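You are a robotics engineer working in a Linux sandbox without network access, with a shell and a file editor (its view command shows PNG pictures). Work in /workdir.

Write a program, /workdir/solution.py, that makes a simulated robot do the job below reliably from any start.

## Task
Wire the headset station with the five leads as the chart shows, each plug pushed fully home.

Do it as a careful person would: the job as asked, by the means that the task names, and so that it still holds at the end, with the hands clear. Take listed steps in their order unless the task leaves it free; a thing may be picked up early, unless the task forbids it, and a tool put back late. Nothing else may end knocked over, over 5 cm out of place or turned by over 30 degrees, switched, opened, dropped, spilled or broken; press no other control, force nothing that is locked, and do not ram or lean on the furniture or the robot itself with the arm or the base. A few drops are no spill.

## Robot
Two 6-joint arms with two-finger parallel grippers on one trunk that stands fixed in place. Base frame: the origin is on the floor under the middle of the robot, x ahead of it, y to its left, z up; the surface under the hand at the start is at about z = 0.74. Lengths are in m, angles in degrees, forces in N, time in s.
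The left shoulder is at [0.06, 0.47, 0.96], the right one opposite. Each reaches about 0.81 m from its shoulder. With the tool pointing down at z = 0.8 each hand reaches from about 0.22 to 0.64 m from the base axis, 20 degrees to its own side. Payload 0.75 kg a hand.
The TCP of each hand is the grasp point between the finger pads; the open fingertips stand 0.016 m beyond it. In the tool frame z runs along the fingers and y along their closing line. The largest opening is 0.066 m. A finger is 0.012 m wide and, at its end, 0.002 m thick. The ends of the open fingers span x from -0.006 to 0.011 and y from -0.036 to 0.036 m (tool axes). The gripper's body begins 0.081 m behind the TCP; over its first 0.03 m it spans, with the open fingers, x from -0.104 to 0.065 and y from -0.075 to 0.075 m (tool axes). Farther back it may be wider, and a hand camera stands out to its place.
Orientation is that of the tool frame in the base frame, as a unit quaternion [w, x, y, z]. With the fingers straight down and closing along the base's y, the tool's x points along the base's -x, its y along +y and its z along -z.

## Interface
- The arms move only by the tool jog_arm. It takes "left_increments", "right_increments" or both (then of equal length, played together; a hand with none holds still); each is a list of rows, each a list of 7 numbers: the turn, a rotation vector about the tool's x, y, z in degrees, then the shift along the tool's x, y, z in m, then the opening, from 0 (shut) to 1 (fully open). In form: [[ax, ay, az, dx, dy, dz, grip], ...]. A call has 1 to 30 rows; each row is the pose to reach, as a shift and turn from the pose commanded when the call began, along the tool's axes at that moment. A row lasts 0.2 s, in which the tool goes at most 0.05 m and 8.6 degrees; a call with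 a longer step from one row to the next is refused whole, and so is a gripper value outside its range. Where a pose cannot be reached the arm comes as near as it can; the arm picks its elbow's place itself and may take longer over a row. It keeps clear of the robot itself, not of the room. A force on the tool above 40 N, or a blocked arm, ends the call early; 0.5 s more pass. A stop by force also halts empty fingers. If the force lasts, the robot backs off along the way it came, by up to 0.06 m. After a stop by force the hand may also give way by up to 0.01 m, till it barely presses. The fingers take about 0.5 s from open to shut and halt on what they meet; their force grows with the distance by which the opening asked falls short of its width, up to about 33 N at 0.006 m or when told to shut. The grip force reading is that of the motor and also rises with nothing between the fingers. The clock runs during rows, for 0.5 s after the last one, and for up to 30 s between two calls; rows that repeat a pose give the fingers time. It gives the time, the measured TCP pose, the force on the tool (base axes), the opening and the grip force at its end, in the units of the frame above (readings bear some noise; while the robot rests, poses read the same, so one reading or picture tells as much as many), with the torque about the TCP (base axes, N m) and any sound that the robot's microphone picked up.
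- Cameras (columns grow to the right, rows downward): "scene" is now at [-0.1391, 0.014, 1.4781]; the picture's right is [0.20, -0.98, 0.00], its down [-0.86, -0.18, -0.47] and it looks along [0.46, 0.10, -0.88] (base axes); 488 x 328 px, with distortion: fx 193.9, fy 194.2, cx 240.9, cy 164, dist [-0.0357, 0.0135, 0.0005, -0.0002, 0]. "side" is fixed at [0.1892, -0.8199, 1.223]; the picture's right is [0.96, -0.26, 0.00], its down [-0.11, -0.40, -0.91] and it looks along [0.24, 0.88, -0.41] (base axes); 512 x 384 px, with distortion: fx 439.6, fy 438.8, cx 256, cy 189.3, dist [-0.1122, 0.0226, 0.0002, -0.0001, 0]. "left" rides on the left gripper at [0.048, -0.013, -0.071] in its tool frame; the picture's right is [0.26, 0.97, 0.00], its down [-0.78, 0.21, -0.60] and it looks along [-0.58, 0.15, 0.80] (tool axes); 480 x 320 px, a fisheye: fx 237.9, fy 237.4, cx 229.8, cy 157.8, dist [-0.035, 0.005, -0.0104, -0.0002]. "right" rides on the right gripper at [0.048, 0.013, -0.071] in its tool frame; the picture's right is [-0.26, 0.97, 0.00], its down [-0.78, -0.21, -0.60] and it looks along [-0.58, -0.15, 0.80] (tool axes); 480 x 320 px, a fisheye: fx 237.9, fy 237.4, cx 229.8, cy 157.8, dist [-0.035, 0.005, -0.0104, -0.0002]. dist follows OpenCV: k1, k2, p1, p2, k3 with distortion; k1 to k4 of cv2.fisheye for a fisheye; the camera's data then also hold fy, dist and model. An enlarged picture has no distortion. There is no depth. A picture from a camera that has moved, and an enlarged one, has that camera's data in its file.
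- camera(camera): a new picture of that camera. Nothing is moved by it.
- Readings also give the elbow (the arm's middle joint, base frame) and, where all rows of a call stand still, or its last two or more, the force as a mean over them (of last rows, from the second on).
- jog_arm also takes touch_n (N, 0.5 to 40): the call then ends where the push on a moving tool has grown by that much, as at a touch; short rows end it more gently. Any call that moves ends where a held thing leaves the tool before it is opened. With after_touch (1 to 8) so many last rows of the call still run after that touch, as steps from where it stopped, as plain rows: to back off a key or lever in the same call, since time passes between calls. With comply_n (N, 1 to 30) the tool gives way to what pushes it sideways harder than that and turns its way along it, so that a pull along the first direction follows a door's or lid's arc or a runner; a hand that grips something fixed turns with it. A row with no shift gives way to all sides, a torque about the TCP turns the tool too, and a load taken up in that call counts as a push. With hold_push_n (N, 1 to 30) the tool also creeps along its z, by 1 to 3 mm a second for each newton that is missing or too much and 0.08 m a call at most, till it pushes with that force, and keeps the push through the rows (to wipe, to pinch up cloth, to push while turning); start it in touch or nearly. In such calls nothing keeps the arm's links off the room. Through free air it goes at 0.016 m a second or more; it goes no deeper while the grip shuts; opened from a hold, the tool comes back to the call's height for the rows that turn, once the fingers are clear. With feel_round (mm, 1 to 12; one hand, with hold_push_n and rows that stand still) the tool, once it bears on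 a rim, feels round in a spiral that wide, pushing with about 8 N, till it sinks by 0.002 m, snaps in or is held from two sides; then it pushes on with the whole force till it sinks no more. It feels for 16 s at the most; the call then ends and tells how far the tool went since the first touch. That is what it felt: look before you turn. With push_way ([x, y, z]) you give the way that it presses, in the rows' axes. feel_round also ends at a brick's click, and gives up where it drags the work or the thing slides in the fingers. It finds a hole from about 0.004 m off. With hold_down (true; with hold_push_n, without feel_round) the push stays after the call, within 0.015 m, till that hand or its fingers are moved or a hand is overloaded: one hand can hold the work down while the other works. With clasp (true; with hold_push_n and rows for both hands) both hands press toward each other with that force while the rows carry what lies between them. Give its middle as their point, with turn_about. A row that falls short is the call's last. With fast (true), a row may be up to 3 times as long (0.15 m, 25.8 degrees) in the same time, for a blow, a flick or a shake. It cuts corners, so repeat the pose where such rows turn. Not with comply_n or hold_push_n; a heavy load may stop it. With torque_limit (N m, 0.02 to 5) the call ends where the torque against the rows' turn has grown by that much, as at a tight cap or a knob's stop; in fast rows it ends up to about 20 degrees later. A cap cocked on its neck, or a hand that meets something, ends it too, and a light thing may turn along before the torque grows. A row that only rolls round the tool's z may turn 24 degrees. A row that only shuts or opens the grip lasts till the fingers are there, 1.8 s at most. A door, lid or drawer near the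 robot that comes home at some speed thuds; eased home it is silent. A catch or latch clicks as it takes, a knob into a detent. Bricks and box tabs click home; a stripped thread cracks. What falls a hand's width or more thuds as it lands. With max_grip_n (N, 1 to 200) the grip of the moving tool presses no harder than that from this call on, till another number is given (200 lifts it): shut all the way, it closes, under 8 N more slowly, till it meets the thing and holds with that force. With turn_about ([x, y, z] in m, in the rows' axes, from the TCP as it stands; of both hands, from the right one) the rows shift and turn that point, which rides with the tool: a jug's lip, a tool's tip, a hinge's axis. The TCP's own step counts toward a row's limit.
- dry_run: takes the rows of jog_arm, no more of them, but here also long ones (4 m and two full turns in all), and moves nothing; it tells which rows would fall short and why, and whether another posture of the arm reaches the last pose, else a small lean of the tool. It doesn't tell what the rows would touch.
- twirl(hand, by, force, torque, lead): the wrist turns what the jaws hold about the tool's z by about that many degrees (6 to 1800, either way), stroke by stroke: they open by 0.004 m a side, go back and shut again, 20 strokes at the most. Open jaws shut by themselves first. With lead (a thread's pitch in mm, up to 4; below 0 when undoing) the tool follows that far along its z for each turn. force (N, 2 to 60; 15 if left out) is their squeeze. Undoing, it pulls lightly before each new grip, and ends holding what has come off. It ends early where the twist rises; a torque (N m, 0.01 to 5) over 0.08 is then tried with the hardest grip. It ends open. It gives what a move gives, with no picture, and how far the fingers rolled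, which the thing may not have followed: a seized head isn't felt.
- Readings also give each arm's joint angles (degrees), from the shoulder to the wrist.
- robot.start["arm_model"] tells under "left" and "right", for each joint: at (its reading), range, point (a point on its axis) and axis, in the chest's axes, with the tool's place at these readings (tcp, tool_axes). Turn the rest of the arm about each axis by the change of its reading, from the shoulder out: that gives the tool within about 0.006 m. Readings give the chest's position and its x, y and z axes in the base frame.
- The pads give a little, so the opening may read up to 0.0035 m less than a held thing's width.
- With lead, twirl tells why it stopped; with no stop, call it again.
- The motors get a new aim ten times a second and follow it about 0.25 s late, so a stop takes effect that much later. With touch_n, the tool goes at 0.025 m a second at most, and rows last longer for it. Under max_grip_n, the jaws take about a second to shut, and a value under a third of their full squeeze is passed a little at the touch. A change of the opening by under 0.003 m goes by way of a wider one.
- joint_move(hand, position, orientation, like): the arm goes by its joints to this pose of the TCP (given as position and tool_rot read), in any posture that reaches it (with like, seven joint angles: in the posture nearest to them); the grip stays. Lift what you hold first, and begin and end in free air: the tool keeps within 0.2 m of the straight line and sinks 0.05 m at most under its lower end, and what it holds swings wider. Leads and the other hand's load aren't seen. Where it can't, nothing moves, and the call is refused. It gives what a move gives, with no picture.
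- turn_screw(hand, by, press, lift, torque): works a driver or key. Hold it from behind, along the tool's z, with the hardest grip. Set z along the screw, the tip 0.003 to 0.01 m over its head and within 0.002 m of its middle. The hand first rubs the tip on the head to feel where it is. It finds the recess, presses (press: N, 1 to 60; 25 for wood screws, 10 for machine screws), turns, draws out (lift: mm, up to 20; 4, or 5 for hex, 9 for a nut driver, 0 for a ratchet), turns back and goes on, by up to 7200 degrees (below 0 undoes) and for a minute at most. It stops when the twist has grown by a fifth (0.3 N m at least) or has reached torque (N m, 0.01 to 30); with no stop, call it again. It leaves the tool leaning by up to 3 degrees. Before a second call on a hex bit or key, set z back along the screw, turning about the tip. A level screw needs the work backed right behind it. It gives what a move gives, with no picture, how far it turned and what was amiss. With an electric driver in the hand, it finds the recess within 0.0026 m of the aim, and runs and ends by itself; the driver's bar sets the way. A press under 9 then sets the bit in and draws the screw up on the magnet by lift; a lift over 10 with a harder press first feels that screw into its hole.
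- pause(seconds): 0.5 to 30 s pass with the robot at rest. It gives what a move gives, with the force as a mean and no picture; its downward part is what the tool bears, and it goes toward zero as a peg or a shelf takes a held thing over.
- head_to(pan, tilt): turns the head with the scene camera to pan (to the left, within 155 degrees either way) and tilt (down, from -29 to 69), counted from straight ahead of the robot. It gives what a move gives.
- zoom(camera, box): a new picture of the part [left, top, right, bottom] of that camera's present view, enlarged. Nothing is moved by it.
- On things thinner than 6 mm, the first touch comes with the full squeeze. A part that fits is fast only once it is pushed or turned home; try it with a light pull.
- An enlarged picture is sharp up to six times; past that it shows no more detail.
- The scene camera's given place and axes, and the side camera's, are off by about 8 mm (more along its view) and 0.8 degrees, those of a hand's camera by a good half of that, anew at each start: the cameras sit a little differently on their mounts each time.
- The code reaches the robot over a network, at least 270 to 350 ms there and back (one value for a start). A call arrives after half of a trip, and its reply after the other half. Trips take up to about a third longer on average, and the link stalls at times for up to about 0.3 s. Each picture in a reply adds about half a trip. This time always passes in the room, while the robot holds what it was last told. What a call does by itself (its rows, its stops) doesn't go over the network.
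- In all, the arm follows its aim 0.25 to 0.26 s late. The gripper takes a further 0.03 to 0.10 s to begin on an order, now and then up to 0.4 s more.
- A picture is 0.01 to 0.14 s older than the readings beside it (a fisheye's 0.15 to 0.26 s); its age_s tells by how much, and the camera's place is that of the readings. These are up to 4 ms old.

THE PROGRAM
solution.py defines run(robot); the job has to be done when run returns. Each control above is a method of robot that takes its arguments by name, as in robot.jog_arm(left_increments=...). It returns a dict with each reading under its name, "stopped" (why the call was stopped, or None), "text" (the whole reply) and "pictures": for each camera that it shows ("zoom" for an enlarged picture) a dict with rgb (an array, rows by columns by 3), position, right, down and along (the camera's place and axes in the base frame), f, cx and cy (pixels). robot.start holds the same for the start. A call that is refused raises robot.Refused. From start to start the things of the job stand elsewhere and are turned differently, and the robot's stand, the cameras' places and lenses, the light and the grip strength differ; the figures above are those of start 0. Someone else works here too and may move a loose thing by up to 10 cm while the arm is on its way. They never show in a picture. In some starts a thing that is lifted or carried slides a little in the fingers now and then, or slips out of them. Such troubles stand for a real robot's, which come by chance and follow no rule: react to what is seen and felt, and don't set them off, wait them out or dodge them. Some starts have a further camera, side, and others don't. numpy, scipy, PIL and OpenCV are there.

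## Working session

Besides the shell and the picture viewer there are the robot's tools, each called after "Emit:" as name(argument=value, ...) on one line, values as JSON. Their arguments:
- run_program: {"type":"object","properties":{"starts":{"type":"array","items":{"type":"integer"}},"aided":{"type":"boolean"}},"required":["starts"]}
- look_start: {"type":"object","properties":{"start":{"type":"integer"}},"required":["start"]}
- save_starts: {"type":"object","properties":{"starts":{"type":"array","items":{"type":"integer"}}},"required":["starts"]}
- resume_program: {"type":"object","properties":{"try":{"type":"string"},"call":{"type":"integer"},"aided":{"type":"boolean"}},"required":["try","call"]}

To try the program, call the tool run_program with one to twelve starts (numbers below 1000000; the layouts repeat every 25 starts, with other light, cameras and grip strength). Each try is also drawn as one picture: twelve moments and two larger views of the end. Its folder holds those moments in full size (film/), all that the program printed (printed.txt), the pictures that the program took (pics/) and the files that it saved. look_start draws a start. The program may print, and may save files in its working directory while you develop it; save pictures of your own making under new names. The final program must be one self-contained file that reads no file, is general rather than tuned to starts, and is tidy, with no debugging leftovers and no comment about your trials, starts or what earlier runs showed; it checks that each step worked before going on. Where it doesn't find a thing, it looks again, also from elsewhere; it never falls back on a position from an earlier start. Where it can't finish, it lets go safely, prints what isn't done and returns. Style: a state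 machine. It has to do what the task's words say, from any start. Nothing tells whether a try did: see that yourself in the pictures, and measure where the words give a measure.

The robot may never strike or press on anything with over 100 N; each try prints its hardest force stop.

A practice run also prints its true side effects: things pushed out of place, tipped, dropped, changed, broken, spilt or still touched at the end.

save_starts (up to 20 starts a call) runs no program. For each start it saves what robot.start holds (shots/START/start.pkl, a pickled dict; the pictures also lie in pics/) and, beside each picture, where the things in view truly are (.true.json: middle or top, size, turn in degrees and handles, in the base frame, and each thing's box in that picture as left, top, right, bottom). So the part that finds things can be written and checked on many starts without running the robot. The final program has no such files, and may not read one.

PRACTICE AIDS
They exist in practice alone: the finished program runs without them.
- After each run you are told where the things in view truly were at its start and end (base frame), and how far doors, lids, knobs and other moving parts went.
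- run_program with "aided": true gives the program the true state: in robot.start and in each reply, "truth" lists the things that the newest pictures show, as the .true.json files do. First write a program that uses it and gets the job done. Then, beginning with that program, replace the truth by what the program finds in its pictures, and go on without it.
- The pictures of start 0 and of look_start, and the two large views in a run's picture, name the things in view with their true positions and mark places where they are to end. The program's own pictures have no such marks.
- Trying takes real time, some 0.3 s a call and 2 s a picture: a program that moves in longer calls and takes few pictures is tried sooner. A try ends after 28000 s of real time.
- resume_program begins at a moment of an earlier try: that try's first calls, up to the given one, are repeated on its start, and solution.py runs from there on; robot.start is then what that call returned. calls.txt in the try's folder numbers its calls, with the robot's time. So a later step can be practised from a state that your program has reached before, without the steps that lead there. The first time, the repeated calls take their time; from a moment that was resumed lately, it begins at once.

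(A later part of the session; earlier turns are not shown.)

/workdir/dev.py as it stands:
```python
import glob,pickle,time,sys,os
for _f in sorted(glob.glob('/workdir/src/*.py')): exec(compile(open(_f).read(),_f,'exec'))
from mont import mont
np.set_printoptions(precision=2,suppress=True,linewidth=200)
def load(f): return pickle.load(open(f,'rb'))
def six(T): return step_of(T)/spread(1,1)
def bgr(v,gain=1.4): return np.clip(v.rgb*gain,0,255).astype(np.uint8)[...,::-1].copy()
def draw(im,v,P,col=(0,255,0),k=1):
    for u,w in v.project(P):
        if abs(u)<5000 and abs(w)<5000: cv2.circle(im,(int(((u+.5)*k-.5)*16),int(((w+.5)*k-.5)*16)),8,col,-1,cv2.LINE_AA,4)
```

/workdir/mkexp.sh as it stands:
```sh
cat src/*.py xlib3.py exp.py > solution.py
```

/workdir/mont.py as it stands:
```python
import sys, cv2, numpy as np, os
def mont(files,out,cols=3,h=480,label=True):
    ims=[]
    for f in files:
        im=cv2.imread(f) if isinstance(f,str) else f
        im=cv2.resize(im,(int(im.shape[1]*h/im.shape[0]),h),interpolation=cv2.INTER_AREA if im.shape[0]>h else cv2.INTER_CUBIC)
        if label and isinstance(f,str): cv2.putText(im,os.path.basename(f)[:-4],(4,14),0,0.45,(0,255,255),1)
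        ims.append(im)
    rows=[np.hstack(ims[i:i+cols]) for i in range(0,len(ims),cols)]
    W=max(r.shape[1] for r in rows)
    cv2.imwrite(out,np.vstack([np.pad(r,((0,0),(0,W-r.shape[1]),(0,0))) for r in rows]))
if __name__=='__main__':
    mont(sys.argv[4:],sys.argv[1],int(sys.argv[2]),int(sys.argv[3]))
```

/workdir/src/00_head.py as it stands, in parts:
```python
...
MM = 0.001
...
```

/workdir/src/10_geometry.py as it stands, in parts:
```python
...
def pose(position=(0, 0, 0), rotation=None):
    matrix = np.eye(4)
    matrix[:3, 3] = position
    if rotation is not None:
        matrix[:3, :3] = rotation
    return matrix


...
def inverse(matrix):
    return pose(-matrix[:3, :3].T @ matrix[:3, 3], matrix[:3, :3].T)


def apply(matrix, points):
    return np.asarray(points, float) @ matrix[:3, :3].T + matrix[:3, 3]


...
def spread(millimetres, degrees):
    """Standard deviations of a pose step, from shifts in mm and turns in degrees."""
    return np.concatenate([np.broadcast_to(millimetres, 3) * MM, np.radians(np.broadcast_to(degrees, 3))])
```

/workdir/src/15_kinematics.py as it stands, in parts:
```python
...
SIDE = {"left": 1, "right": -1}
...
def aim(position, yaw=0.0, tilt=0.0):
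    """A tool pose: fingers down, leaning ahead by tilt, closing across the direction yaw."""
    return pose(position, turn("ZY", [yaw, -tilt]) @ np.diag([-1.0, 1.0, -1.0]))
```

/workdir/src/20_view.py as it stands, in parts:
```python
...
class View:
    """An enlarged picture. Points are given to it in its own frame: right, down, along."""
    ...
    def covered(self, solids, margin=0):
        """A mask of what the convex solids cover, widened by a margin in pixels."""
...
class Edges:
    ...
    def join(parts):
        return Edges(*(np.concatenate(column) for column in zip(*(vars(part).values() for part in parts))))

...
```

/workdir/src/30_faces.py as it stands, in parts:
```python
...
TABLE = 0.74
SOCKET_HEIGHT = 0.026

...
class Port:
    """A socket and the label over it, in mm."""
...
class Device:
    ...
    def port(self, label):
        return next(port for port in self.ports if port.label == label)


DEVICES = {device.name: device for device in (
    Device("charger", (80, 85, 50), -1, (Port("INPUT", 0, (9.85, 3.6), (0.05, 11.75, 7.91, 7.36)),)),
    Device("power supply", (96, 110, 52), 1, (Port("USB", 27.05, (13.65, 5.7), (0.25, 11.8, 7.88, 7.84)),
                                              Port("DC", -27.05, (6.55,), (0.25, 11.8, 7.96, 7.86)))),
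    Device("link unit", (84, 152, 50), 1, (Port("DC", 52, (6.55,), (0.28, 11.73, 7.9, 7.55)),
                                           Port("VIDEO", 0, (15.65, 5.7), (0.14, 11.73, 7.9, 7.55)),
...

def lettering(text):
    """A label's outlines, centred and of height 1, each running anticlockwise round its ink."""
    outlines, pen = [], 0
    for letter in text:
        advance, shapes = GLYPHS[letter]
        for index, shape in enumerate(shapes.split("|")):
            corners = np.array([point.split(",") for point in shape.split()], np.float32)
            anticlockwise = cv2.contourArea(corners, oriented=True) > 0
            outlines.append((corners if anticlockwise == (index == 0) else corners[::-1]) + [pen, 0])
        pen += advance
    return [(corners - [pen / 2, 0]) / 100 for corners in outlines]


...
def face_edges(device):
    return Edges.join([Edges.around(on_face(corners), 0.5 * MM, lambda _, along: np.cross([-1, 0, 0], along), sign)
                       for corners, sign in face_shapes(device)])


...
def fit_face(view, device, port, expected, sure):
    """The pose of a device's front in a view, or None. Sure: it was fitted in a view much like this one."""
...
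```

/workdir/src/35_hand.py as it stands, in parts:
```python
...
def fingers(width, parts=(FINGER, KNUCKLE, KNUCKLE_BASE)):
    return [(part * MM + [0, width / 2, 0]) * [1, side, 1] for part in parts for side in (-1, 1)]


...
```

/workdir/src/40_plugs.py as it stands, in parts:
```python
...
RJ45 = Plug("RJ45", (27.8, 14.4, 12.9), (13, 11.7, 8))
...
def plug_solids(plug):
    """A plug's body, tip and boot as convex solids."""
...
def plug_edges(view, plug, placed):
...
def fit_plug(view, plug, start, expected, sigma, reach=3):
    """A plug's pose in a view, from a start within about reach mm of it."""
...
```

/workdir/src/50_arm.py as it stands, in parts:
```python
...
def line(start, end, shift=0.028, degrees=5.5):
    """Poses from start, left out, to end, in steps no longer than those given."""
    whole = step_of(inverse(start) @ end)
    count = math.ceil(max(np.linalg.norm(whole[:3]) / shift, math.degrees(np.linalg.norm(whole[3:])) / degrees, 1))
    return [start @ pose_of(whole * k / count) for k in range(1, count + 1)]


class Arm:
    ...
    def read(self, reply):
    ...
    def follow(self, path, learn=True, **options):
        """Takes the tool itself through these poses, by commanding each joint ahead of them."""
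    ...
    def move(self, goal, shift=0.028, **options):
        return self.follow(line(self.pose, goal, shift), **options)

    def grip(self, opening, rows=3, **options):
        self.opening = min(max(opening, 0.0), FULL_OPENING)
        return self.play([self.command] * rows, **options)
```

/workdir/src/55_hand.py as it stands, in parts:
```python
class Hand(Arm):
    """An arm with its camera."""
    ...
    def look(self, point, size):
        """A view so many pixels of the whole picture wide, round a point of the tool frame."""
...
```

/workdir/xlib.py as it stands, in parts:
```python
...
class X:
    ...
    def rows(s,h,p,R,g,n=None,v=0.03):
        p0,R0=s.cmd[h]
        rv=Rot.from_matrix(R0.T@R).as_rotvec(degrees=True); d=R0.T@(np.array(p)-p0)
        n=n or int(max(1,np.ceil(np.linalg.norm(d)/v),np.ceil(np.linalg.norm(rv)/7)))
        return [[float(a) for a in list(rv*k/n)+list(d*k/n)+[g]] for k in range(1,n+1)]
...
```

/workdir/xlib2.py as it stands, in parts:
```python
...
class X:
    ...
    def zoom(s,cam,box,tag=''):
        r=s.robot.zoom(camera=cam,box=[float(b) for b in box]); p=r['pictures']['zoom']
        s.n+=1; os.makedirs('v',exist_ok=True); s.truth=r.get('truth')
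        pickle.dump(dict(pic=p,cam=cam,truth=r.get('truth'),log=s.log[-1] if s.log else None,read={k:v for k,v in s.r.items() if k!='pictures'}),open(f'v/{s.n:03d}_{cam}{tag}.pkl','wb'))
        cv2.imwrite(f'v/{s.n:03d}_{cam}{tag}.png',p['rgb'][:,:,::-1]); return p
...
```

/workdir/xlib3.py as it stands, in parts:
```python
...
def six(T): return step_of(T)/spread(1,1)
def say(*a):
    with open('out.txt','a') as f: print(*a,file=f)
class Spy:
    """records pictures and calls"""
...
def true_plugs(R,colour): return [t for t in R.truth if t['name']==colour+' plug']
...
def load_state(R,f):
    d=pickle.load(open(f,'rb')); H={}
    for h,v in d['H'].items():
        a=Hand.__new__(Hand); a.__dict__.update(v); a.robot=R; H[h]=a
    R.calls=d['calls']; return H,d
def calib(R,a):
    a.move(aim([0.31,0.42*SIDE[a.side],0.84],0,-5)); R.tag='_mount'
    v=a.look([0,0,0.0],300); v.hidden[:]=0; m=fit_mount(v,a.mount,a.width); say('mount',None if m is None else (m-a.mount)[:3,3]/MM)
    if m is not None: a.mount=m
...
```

```bash
cd /workdir; cat runs/010_start0/out.txt; python3 mont.py tmp/a.png 4 480 runs/010_start0/v/*.png
```

```text
-15 [-15.98   0.18   0.61   0.04   0.37  -0.12] [-2.6 -0.4  2.9] 0.0135
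-12 [-15.56   0.77   0.89  -0.     0.38   0.12] [-13.5  -3.5   4.1] 0.0135
-9 [-10.34   0.52   1.55  -0.1    0.19   0.04] [0.7 1.4 4.1] 0.0135
held 0.8996108949416342 124 [ 0.22  0.03  0.48  0.53 -3.25  0.33] [0.35 0.08 0.45 0.77 1.26 0.31]
{'name': 'yellow plug', 'centre': [0.517, -0.262, 0.767], 'size': [0.014, 0.013, 0.05], 'yaw': -90.0, 'tilt': 91, 'foot_top_z': [0.76, 0.775]}
-6 [-6.78  0.37  1.46  0.13  0.06 -0.11] [-3.1  0.9  4.6] 0.0135
   >> 31 jog_arm None ['heard: snap']
-3 [-5.64  0.41  1.47 -0.08  0.29 -0.14] [-10.9  -3.9   4.5] 0.0133
0 [-4.13  0.41  1.52 -0.05  0.63 -0.41] [-7.7 -1.1  9.3] 0.0133
held 0.8705882352941178 111 [ 0.13  0.03  0.62  0.67 -3.57  0.4 ] [0.34 0.09 0.44 0.74 1.24 0.34]
{'name': 'yellow plug', 'centre': [0.523, -0.262, 0.768], 'size': [0.014, 0.013, 0.05], 'yaw': -90.0, 'tilt': 91, 'foot_top_z': [0.76, 0.775]}
2 [-3.92  0.41  1.14 -0.2   0.79 -0.36] [-15.2  -3.9   9.8] 0.0133
   >> 35 jog_arm stopped in row 6 (right hand): the force on the tool passed its limit at 40 N (the readings are from after the stop); the commanded pose is now the measured one ['stopped in row 6 (right hand): the force on the tool passed its limit at 40 N (the readings are from after the stop); the commanded pose is now the measured one']
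4 [-4.03  0.33  1.09 -0.3   1.06 -0.48] [1.8 2.  6.1] 0.0133
   >> 36 jog_arm stopped in row 8 (right hand): the force on the tool passed its limit at 40 N (the readings are from after the stop); the commanded pose is now the measured one ['stopped in row 8 (right hand): the force on the tool passed its limit at 40 N (the readings are from after the stop); the commanded pose is now the measured one']
6 [-4.    0.33  0.87 -0.52  1.04 -0.42] [3.5 3.4 5.7] 0.0133
   >> 37 jog_arm stopped in row 8 (right hand): the force on the tool passed its limit at 40 N (the readings are from after the stop); the commanded pose is now the measured one ['stopped in row 8 (right hand): the force on the tool passed its limit at 40 N (the readings are from after the stop); the commanded pose is now the measured one']
8 [-4.14  0.24  0.41 -0.68  1.31 -0.35] [4.1 4.1 6.3] 0.0133
held 0.865488086087625 114 [-0.38  0.01  1.54  0.94 -6.1   0.35] [0.29 0.09 0.42 0.74 1.24 0.35]
{'name': 'yellow plug', 'centre': [0.523, -0.262, 0.767], 'size': [0.014, 0.013, 0.05], 'yaw': -90.0, 'tilt': 93, 'foot_top_z': [0.759, 0.775]}
-2 [-4.38  0.36  0.31 -0.29 -0.09  0.06] [-5.   1.1  1.8] 0.0133
-4 [-4.45  0.49  0.12 -0.27 -0.11  0.07] [4.2 4.9 1.8] 0.0133
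-7 [-4.83  0.19  0.34 -0.11 -0.89  0.39] [ 7.3  6.3 -4.3] 0.0133
-10 [-6.06 -0.14  0.94 -0.13 -1.18  0.64] [11.   5.9 -7.5] 0.0133
   >> 43 jog_arm None ['heard: pop']
-15 [-15.4   -0.42   0.67  -0.37  -0.61   0.42] [-5.2 -2.4 -2.1] 0.0133
-22 [-20.59  -2.5    1.7   -0.21  -0.82  -0.04] [ 4.3  2.1 -1.8] 0.0133
held 0.9023255813953489 122 [-0.19  0.29  0.91  0.6  -3.66  1.38] [0.33 0.08 0.43 0.75 1.23 0.29]
{'name': 'yellow plug', 'centre': [0.507, -0.265, 0.768], 'size': [0.014, 0.013, 0.05], 'yaw': -88.0, 'tilt': 93, 'foot_top_z': [0.76, 0.776]}
```

View /workdir/tmp/a.png

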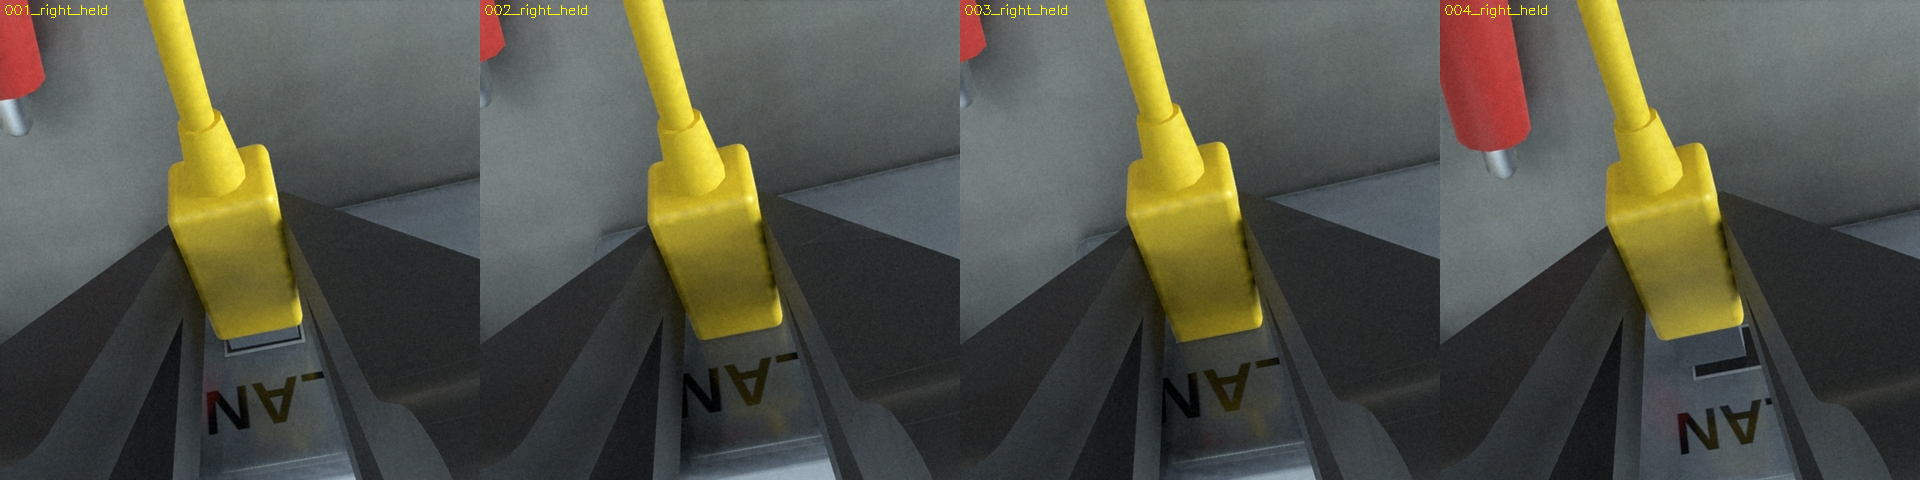

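```bash
cd /workdir
cat > exp.py <<'E'
def run(robot):
    R=Spy(robot); H,d=load_state(R,'/workdir/runs/009_start0/pre.state'); a=H['right']; D,Pin=d['D'],d['Pin']
    dev=DEVICES['mini computer']; port=dev.port('LAN'); plug=RJ45; S=D@pose([0,port.y*MM,0])
    for x in (-17,0):
        a.follow(line(a.pose,S@pose([x*MM,0,1.5*MM])@inverse(Pin),0.002),learn=x<-13); say(x,six(inverse(S)@a.pose@Pin),a.force,a.width)
    a.move(a.pose); a.grip(0.034,3)
    def pic(tag,size=170):
        R.tag=tag; R.extra=dict(mount=a.mount,S=S,tool=a.pose); a.look(apply(inverse(a.pose),apply(S,[-0.012,0,0.003])),size); say(tag,true_plugs(R,'yellow'))
    pic('_open'); a.opening=0.066; a.move(pose([-0.01,0,0.03])@a.pose); pic('_back')
    c=S[:3,3]
    a.move(aim(c+[-0.01,0,0.09],0,10)); a.move(aim(c+[0.03,0,0.075],0,0)); pic('_top')
    a.move(aim(c+[-0.02,0.0,0.08],0,10)); a.move(aim(c+[-0.03,0.01,0.05],70,15)); pic('_side')
    a.move(aim(c+[-0.02,0.0,0.08],0,10)); a.move(aim(c+[-0.03,0.0,0.05],-50,10)); pic('_side2')
E
sh mkexp.sh
```

```text
(no output)
```

Emit:
resume_program(try="009_start0", call=25, aided=true)

```text
start 0: the program ran to its end; ended at 78 s after 16 calls; force stops 0; side effects: none; picture: runs/011_start0/film.png
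truly, at the start (base frame, m): white lead middle [0.326, -0.013, 0.744]; white plug middle [0.42, 0.054, 0.745], turned -63.0 degrees; white plug middle [0.427, -0.052, 0.745], turned -91.0 degrees; red lead middle [0.372, -0.286, 0.743]; red plug middle [0.477, -0.287, 0.746], turned -104.0 degrees; red plug middle [0.465, -0.334, 0.746], turned -104.0 degrees; black lead middle [0.359, 0.052, 0.743]; black plug middle [0.45, 0.112, 0.746], turned -72.0 degrees; black plug middle [0.475, 0.098, 0.746], turned -62.0 degrees; blue lead middle [0.263, 0.228, 0.743]; blue plug middle [0.363, 0.262, 0.745], turned -84.0 degrees; blue plug middle [0.368, 0.215, 0.745], turned -84.0 degrees; yellow lead middle [0.329, -0.111, 0.743]; yellow plug middle [0.432, -0.089, 0.746], turned -91.0 degrees; yellow plug middle [0.431, -0.137, 0.746], turned -91.0 degrees
truly, at the end (base frame, m): white lead middle [0.326, -0.013, 0.744]; white plug middle [0.42, 0.054, 0.745], turned -63.0 degrees; white plug middle [0.427, -0.052, 0.745], turned -91.0 degrees; red lead middle [0.372, -0.286, 0.743]; red plug middle [0.477, -0.287, 0.746], turned -104.0 degrees; red plug middle [0.465, -0.334, 0.746], turned -104.0 degrees; black lead middle [0.359, 0.052, 0.743]; black plug middle [0.45, 0.112, 0.746], turned -72.0 degrees; black plug middle [0.475, 0.098, 0.746], turned -62.0 degrees; blue lead middle [0.263, 0.228, 0.743]; blue plug middle [0.363, 0.262, 0.745], turned -84.0 degrees; blue plug middle [0.368, 0.215, 0.745], turned -84.0 degrees; yellow lead middle [0.4, -0.22, 0.75]; yellow plug middle [0.438, -0.094, 0.746], turned -36.0 degrees; yellow plug middle [0.523, -0.262, 0.768], turned -90.0 degrees; wiring chart middle [0.805, -0.017, 0.873], turned -87.0 degrees
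```

```bash
cd /workdir; cat runs/011_start0/out.txt; python3 mont.py tmp/a.png 3 640 runs/011_start0/v/*.png
```

```text
-17 [-17.98  -0.68   0.92   0.07   0.12  -0.07] [ 0.4  0.2 -1.1] 0.0135
   >> 27 jog_arm None ['heard: snap']
0 [-4.57  0.3   1.89 -0.38  0.68 -0.17] [-7.6 -1.8  5. ] 0.0135
_open [{'name': 'yellow plug', 'centre': [0.438, -0.094, 0.746], 'size': [0.014, 0.013, 0.05], 'yaw': -36.0, 'tilt': 90, 'foot_top_z': [0.74, 0.753]}, {'name': 'yellow plug', 'centre': [0.523, -0.262, 0.768], 'size': [0.014, 0.013, 0.05], 'yaw': -90.0, 'tilt': 90, 'foot_top_z': [0.761, 0.775]}]
_back [{'name': 'yellow plug', 'centre': [0.438, -0.094, 0.746], 'size': [0.014, 0.013, 0.05], 'yaw': -36.0, 'tilt': 90, 'foot_top_z': [0.74, 0.753]}, {'name': 'yellow plug', 'centre': [0.523, -0.262, 0.768], 'size': [0.014, 0.013, 0.05], 'yaw': -90.0, 'tilt': 90, 'foot_top_z': [0.761, 0.775]}]
_top [{'name': 'yellow plug', 'centre': [0.438, -0.094, 0.746], 'size': [0.014, 0.013, 0.05], 'yaw': -36.0, 'tilt': 90, 'foot_top_z': [0.74, 0.753]}, {'name': 'yellow plug', 'centre': [0.523, -0.262, 0.768], 'size': [0.014, 0.013, 0.05], 'yaw': -90.0, 'tilt': 90, 'foot_top_z': [0.761, 0.775]}]
_side [{'name': 'yellow plug', 'centre': [0.438, -0.094, 0.746], 'size': [0.014, 0.013, 0.05], 'yaw': -36.0, 'tilt': 90, 'foot_top_z': [0.74, 0.753]}, {'name': 'yellow plug', 'centre': [0.523, -0.262, 0.768], 'size': [0.014, 0.013, 0.05], 'yaw': -90.0, 'tilt': 90, 'foot_top_z': [0.761, 0.775]}]
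_side2 [{'name': 'yellow plug', 'centre': [0.438, -0.094, 0.746], 'size': [0.014, 0.013, 0.05], 'yaw': -36.0, 'tilt': 90, 'foot_top_z': [0.74, 0.753]}, {'name': 'yellow plug', 'centre': [0.523, -0.262, 0.768], 'size': [0.014, 0.013, 0.05], 'yaw': -90.0, 'tilt': 90, 'foot_top_z': [0.761, 0.775]}]
```

View /workdir/tmp/a.png

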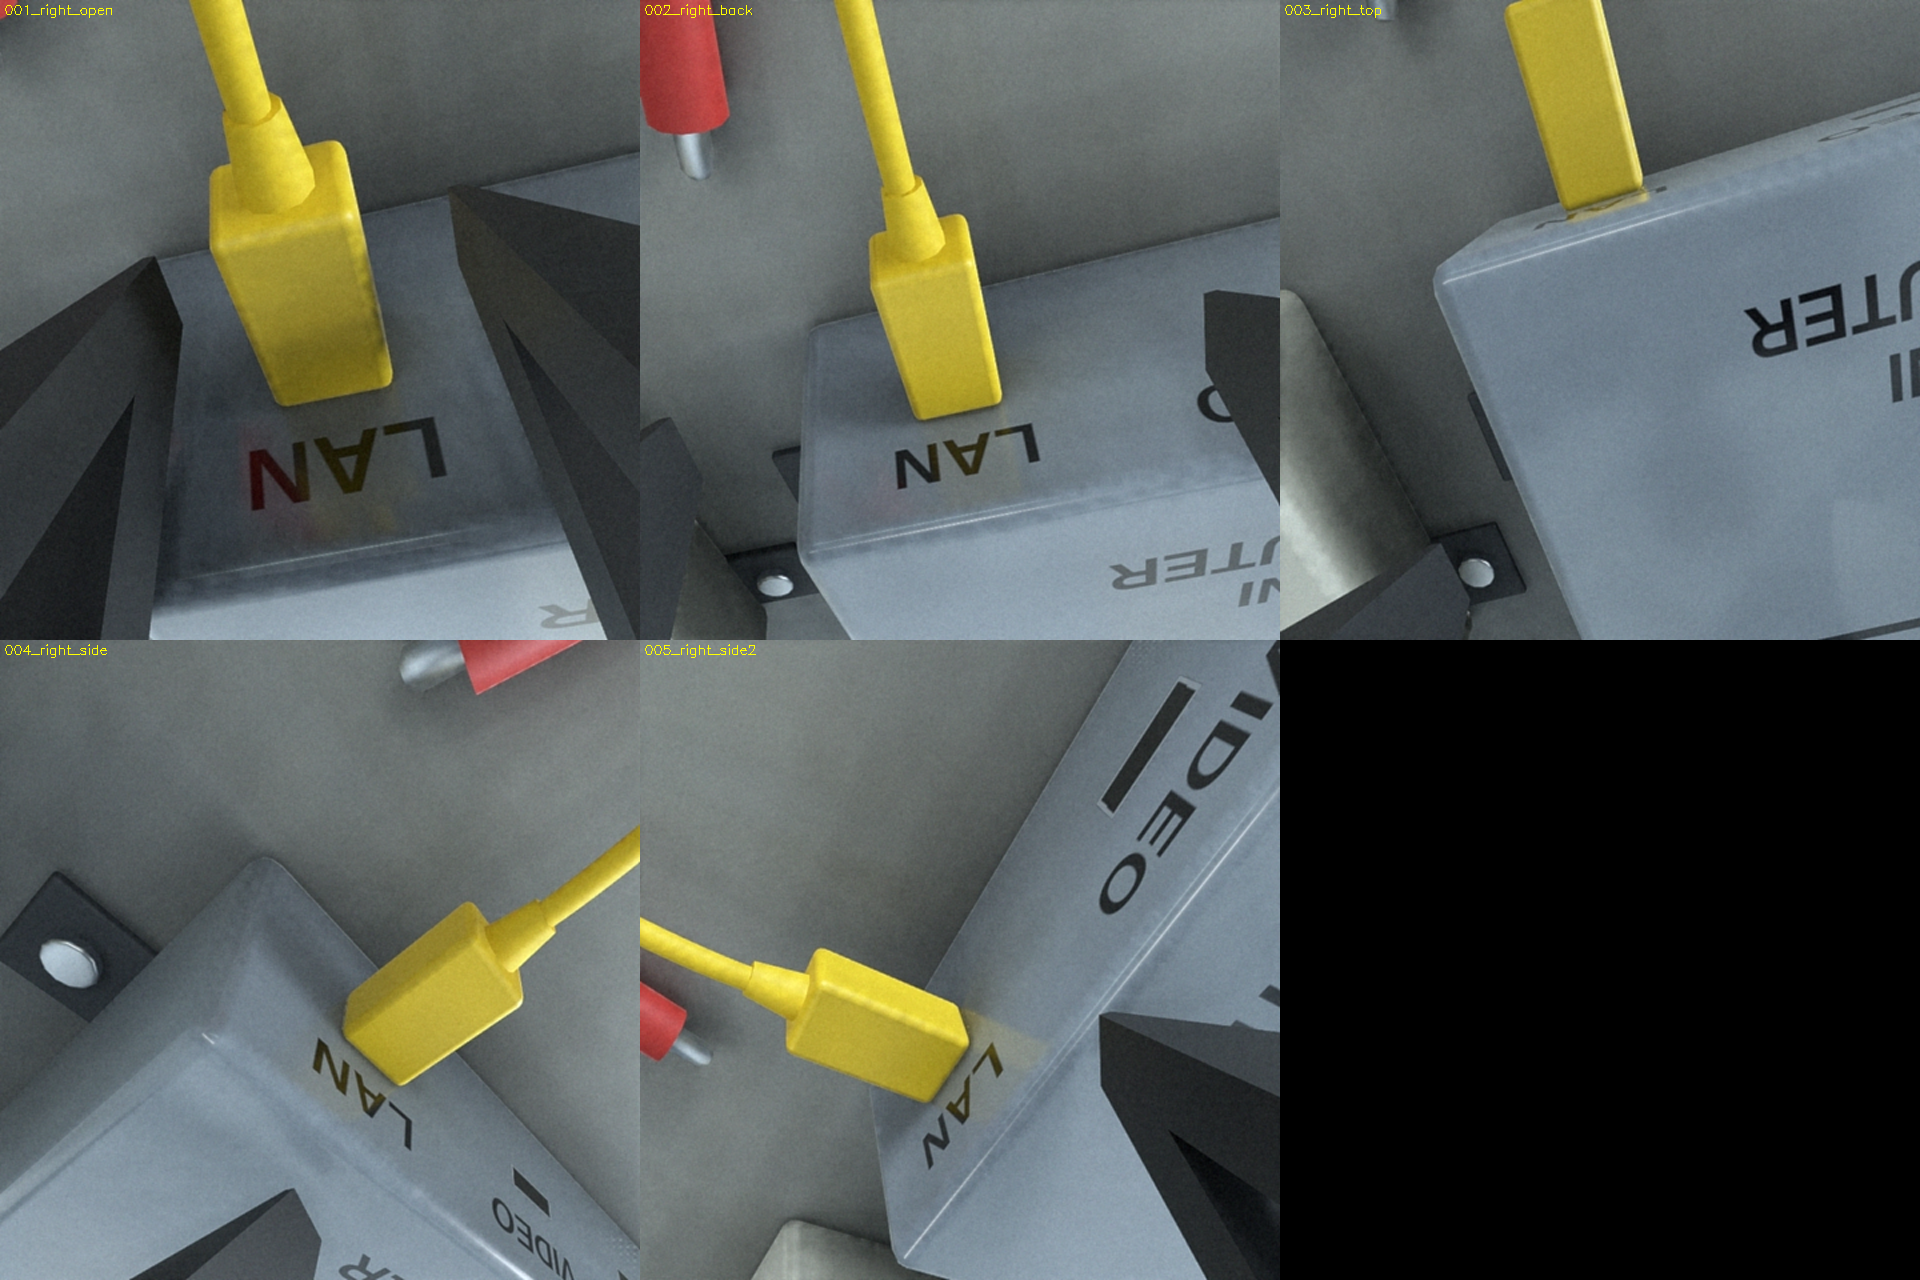

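```bash
cd /workdir; cat > tmp/v.py <<'E'
exec(open('/workdir/dev.py').read())
dev=DEVICES['mini computer']; port=dev.port('LAN'); plug=RJ45; ims=[]; rows=[]
for f in sorted(glob.glob('runs/011_start0/v/*.pkl')):
    d=load(f); e=d['extra']; v=View(d['pic']); v.pose=e['tool']@e['mount']
    v.hidden=v.covered([apply(inverse(e['mount']),P) for P in fingers(d['read']['right_width'])],v.f/80)
    T=inverse(v.pose)@e['S']@pose([-0.004,0,0.002])
    fp=max([fit_plug(v,plug,T@pose([x*MM,y*MM,0]),T,spread(8,3)) for x in (-3,0,3) for y in (-3,0,3)],key=lambda f:f.share*f.count)
    im=bgr(v); draw(im,v,apply(fp.pose,plug_edges(v,plug,fp.pose).points))
    v.hidden|=v.covered([apply(fp.pose,s) for s in plug_solids(plug)],4)
    ff=fit_face(v,dev,port,inverse(v.pose)@e['S']@pose([0,-port.y*MM,0]),True)
    print(f[-14:],'plug',fp.share,six(v.pose@fp.pose))
    if ff:
        S=ff.pose@pose([0,port.y*MM,0]); draw(im,v,apply(ff.pose,face_edges(dev).points),(0,0,255))
        print('    face',ff.share,ff.count,six(v.pose@S),'rel',six(inverse(S)@fp.pose),'cam',inverse(S)[:3,3]/MM)
        rows.append((inverse(S)[:3,3]/MM,(inverse(S)@fp.pose)[:3,3]/MM))
    ims.append(im)
A=np.vstack([np.c_[c,np.eye(3)] for c,r in rows]); b=np.concatenate([r for c,r in rows]); x=np.linalg.lstsq(A,b,rcond=None)[0]; print(x*[100,1,1,1],A@x-b)
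mont(ims,'tmp/a.png',3,640)
E
python3 tmp/v.py
```

```text
right_open.pkl plug 0.9376498800959233 [ 538.75 -259.33  768.65   -1.55   -0.92    0.72]
    face 0.9950738916256158 202 [ 542.35 -260.04  765.45   -1.55    0.6     0.84] rel [-3.62  0.68  3.18 -0.01 -1.52 -0.14] cam [-81.15   9.54  63.65]
right_back.pkl plug 0.9365853658536586 [ 538.67 -260.44  769.37   -1.47    0.43    0.6 ]
    face 0.9947368421052631 189 [ 543.18 -261.22  764.62   -1.82    0.45    0.62] rel [-4.54  0.68  4.74  0.35 -0.02 -0.02] cam [-91.93   7.82  93.68]
_right_top.pkl plug 0.8750000000000001 [ 539.39 -264.28  767.24   -1.57    0.02    0.11]
right_side.pkl plug 0.883078730904818 [ 534.68 -257.47  767.4    -2.86    0.32    1.22]
ight_side2.pkl plug 0.909036860879905 [ 538.4  -265.45  769.23   -1.32    0.11    0.15]
    face 0.9961977186311787 524 [ 540.63 -268.41  764.55   -2.4     0.65    0.47] rel [-2.26  2.79  4.77  1.08 -0.54 -0.32] cam [-55.64  55.09 108.35]
[4.64 0.06 0.26 0.12] [-0.08  0.03 -0.1   0.34 -0.06 -0.27 -0.26  0.03  0.38]
```

```bash
cd /workdir
python3 - <<'E'
exec(open('/workdir/dev.py').read())
k=0.958
s=open('src/30_faces.py').read()
a=s.index('DEVICES = '); b=s.index('def lettering')
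out='DEVICES = {device.name: device for device in (\n'
for d in DEVICES.values():
    head=f'    Device("{d.name}", ({d.size[0]}, {round(d.size[1]*k)}, {round(d.size[2]*k+3)}), {d.ink}, ('
    ps=[f'Port("{p.label}", {round(p.y*k,1):g}, {tuple(round(x*k,2) for x in p.hole)}, {tuple(round(x*k,2) for x in p.text)})' for p in d.ports]
    out+=head+(',\n'+' '*len(head)).join(ps)+(',' if len(ps)==1 else '')+')),\n'
out+=')}\n\n\n'; print(out)
open('src/30_faces.py','w').write((s[:a]+out+s[b:]).replace('SOCKET_HEIGHT = 0.026','SOCKET_HEIGHT = 0.028'))
E
cat > exp.py <<'E'
def run(robot):
    R=Spy(robot); H={h:Hand(R,h) for h in SIDE}; t0=time.time()
    for a in H.values():
        R.extra=dict(mount=a.mount); calib(R,a); a.move(aim([0.25,0.45*SIDE[a.side],1.0],0,10))
    R.head_to(pan=0,tilt=48); L=robot.start['pictures']['scene']; R.extra=dict(f=L['f'],cx=L['cx'],cy=L['cy'])
    def z(u,v,w,tag):
        R.tag=tag; return View(R.zoom(camera='scene',box=[float(x) for x in (u-w/2,v-w*0.336,u+w/2,v+w*0.336)])['pictures']['zoom'])
    v=z(L['cx'],L['cy'],1.5*L['f'],'_wide')
    def at(P,w,tag):
        q=apply(inverse(v.pose),P); z(L['cx']+L['f']*q[0]/q[2],L['cy']+L['f']*q[1]/q[2],L['f']*w/q[2],tag)
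    at([0.41,0.31,0.75],0.66,'_l'); at([0.41,-0.22,0.75],0.66,'_r'); at([0.78,0.05,0.88],0.66,'_chart')
    say(time.time()-t0)
E
sh mkexp.sh
```

```text
DEVICES = {device.name: device for device in (
    Device("charger", (80, 81, 51), -1, (Port("INPUT", 0, (9.44, 3.45), (0.05, 11.26, 7.58, 7.05)),)),
    Device("power supply", (96, 105, 53), 1, (Port("USB", 25.9, (13.08, 5.46), (0.24, 11.3, 7.55, 7.51)),
                                              Port("DC", -25.9, (6.27,), (0.24, 11.3, 7.63, 7.53)))),
    Device("link unit", (84, 146, 51), 1, (Port("DC", 49.8, (6.27,), (0.27, 11.24, 7.57, 7.23)),
                                           Port("VIDEO", 0, (14.99, 5.46), (0.13, 11.24, 7.57, 7.23)),
                                           Port("USB", -49.8, (13.08, 5.46), (0.04, 11.24, 7.57, 7.23)))),
    Device("mini computer", (120, 156, 57), -1, (Port("USB", 51.8, (13.12, 5.56), (0.23, 11.29, 7.54, 7.5)),
                                                 Port("VIDEO", 0, (15.04, 5.56), (0.06, 11.29, 7.54, 7.5)),
                                                 Port("LAN", -51.8, (12.89, 8.81), (0.14, 11.11, 7.78, 7.71)))),
    Device("router", (76, 86, 51), -1, (Port("LAN", 0, (12.79, 8.86), (0.12, 11.11, 7.64, 7.23)),)),
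)}
```

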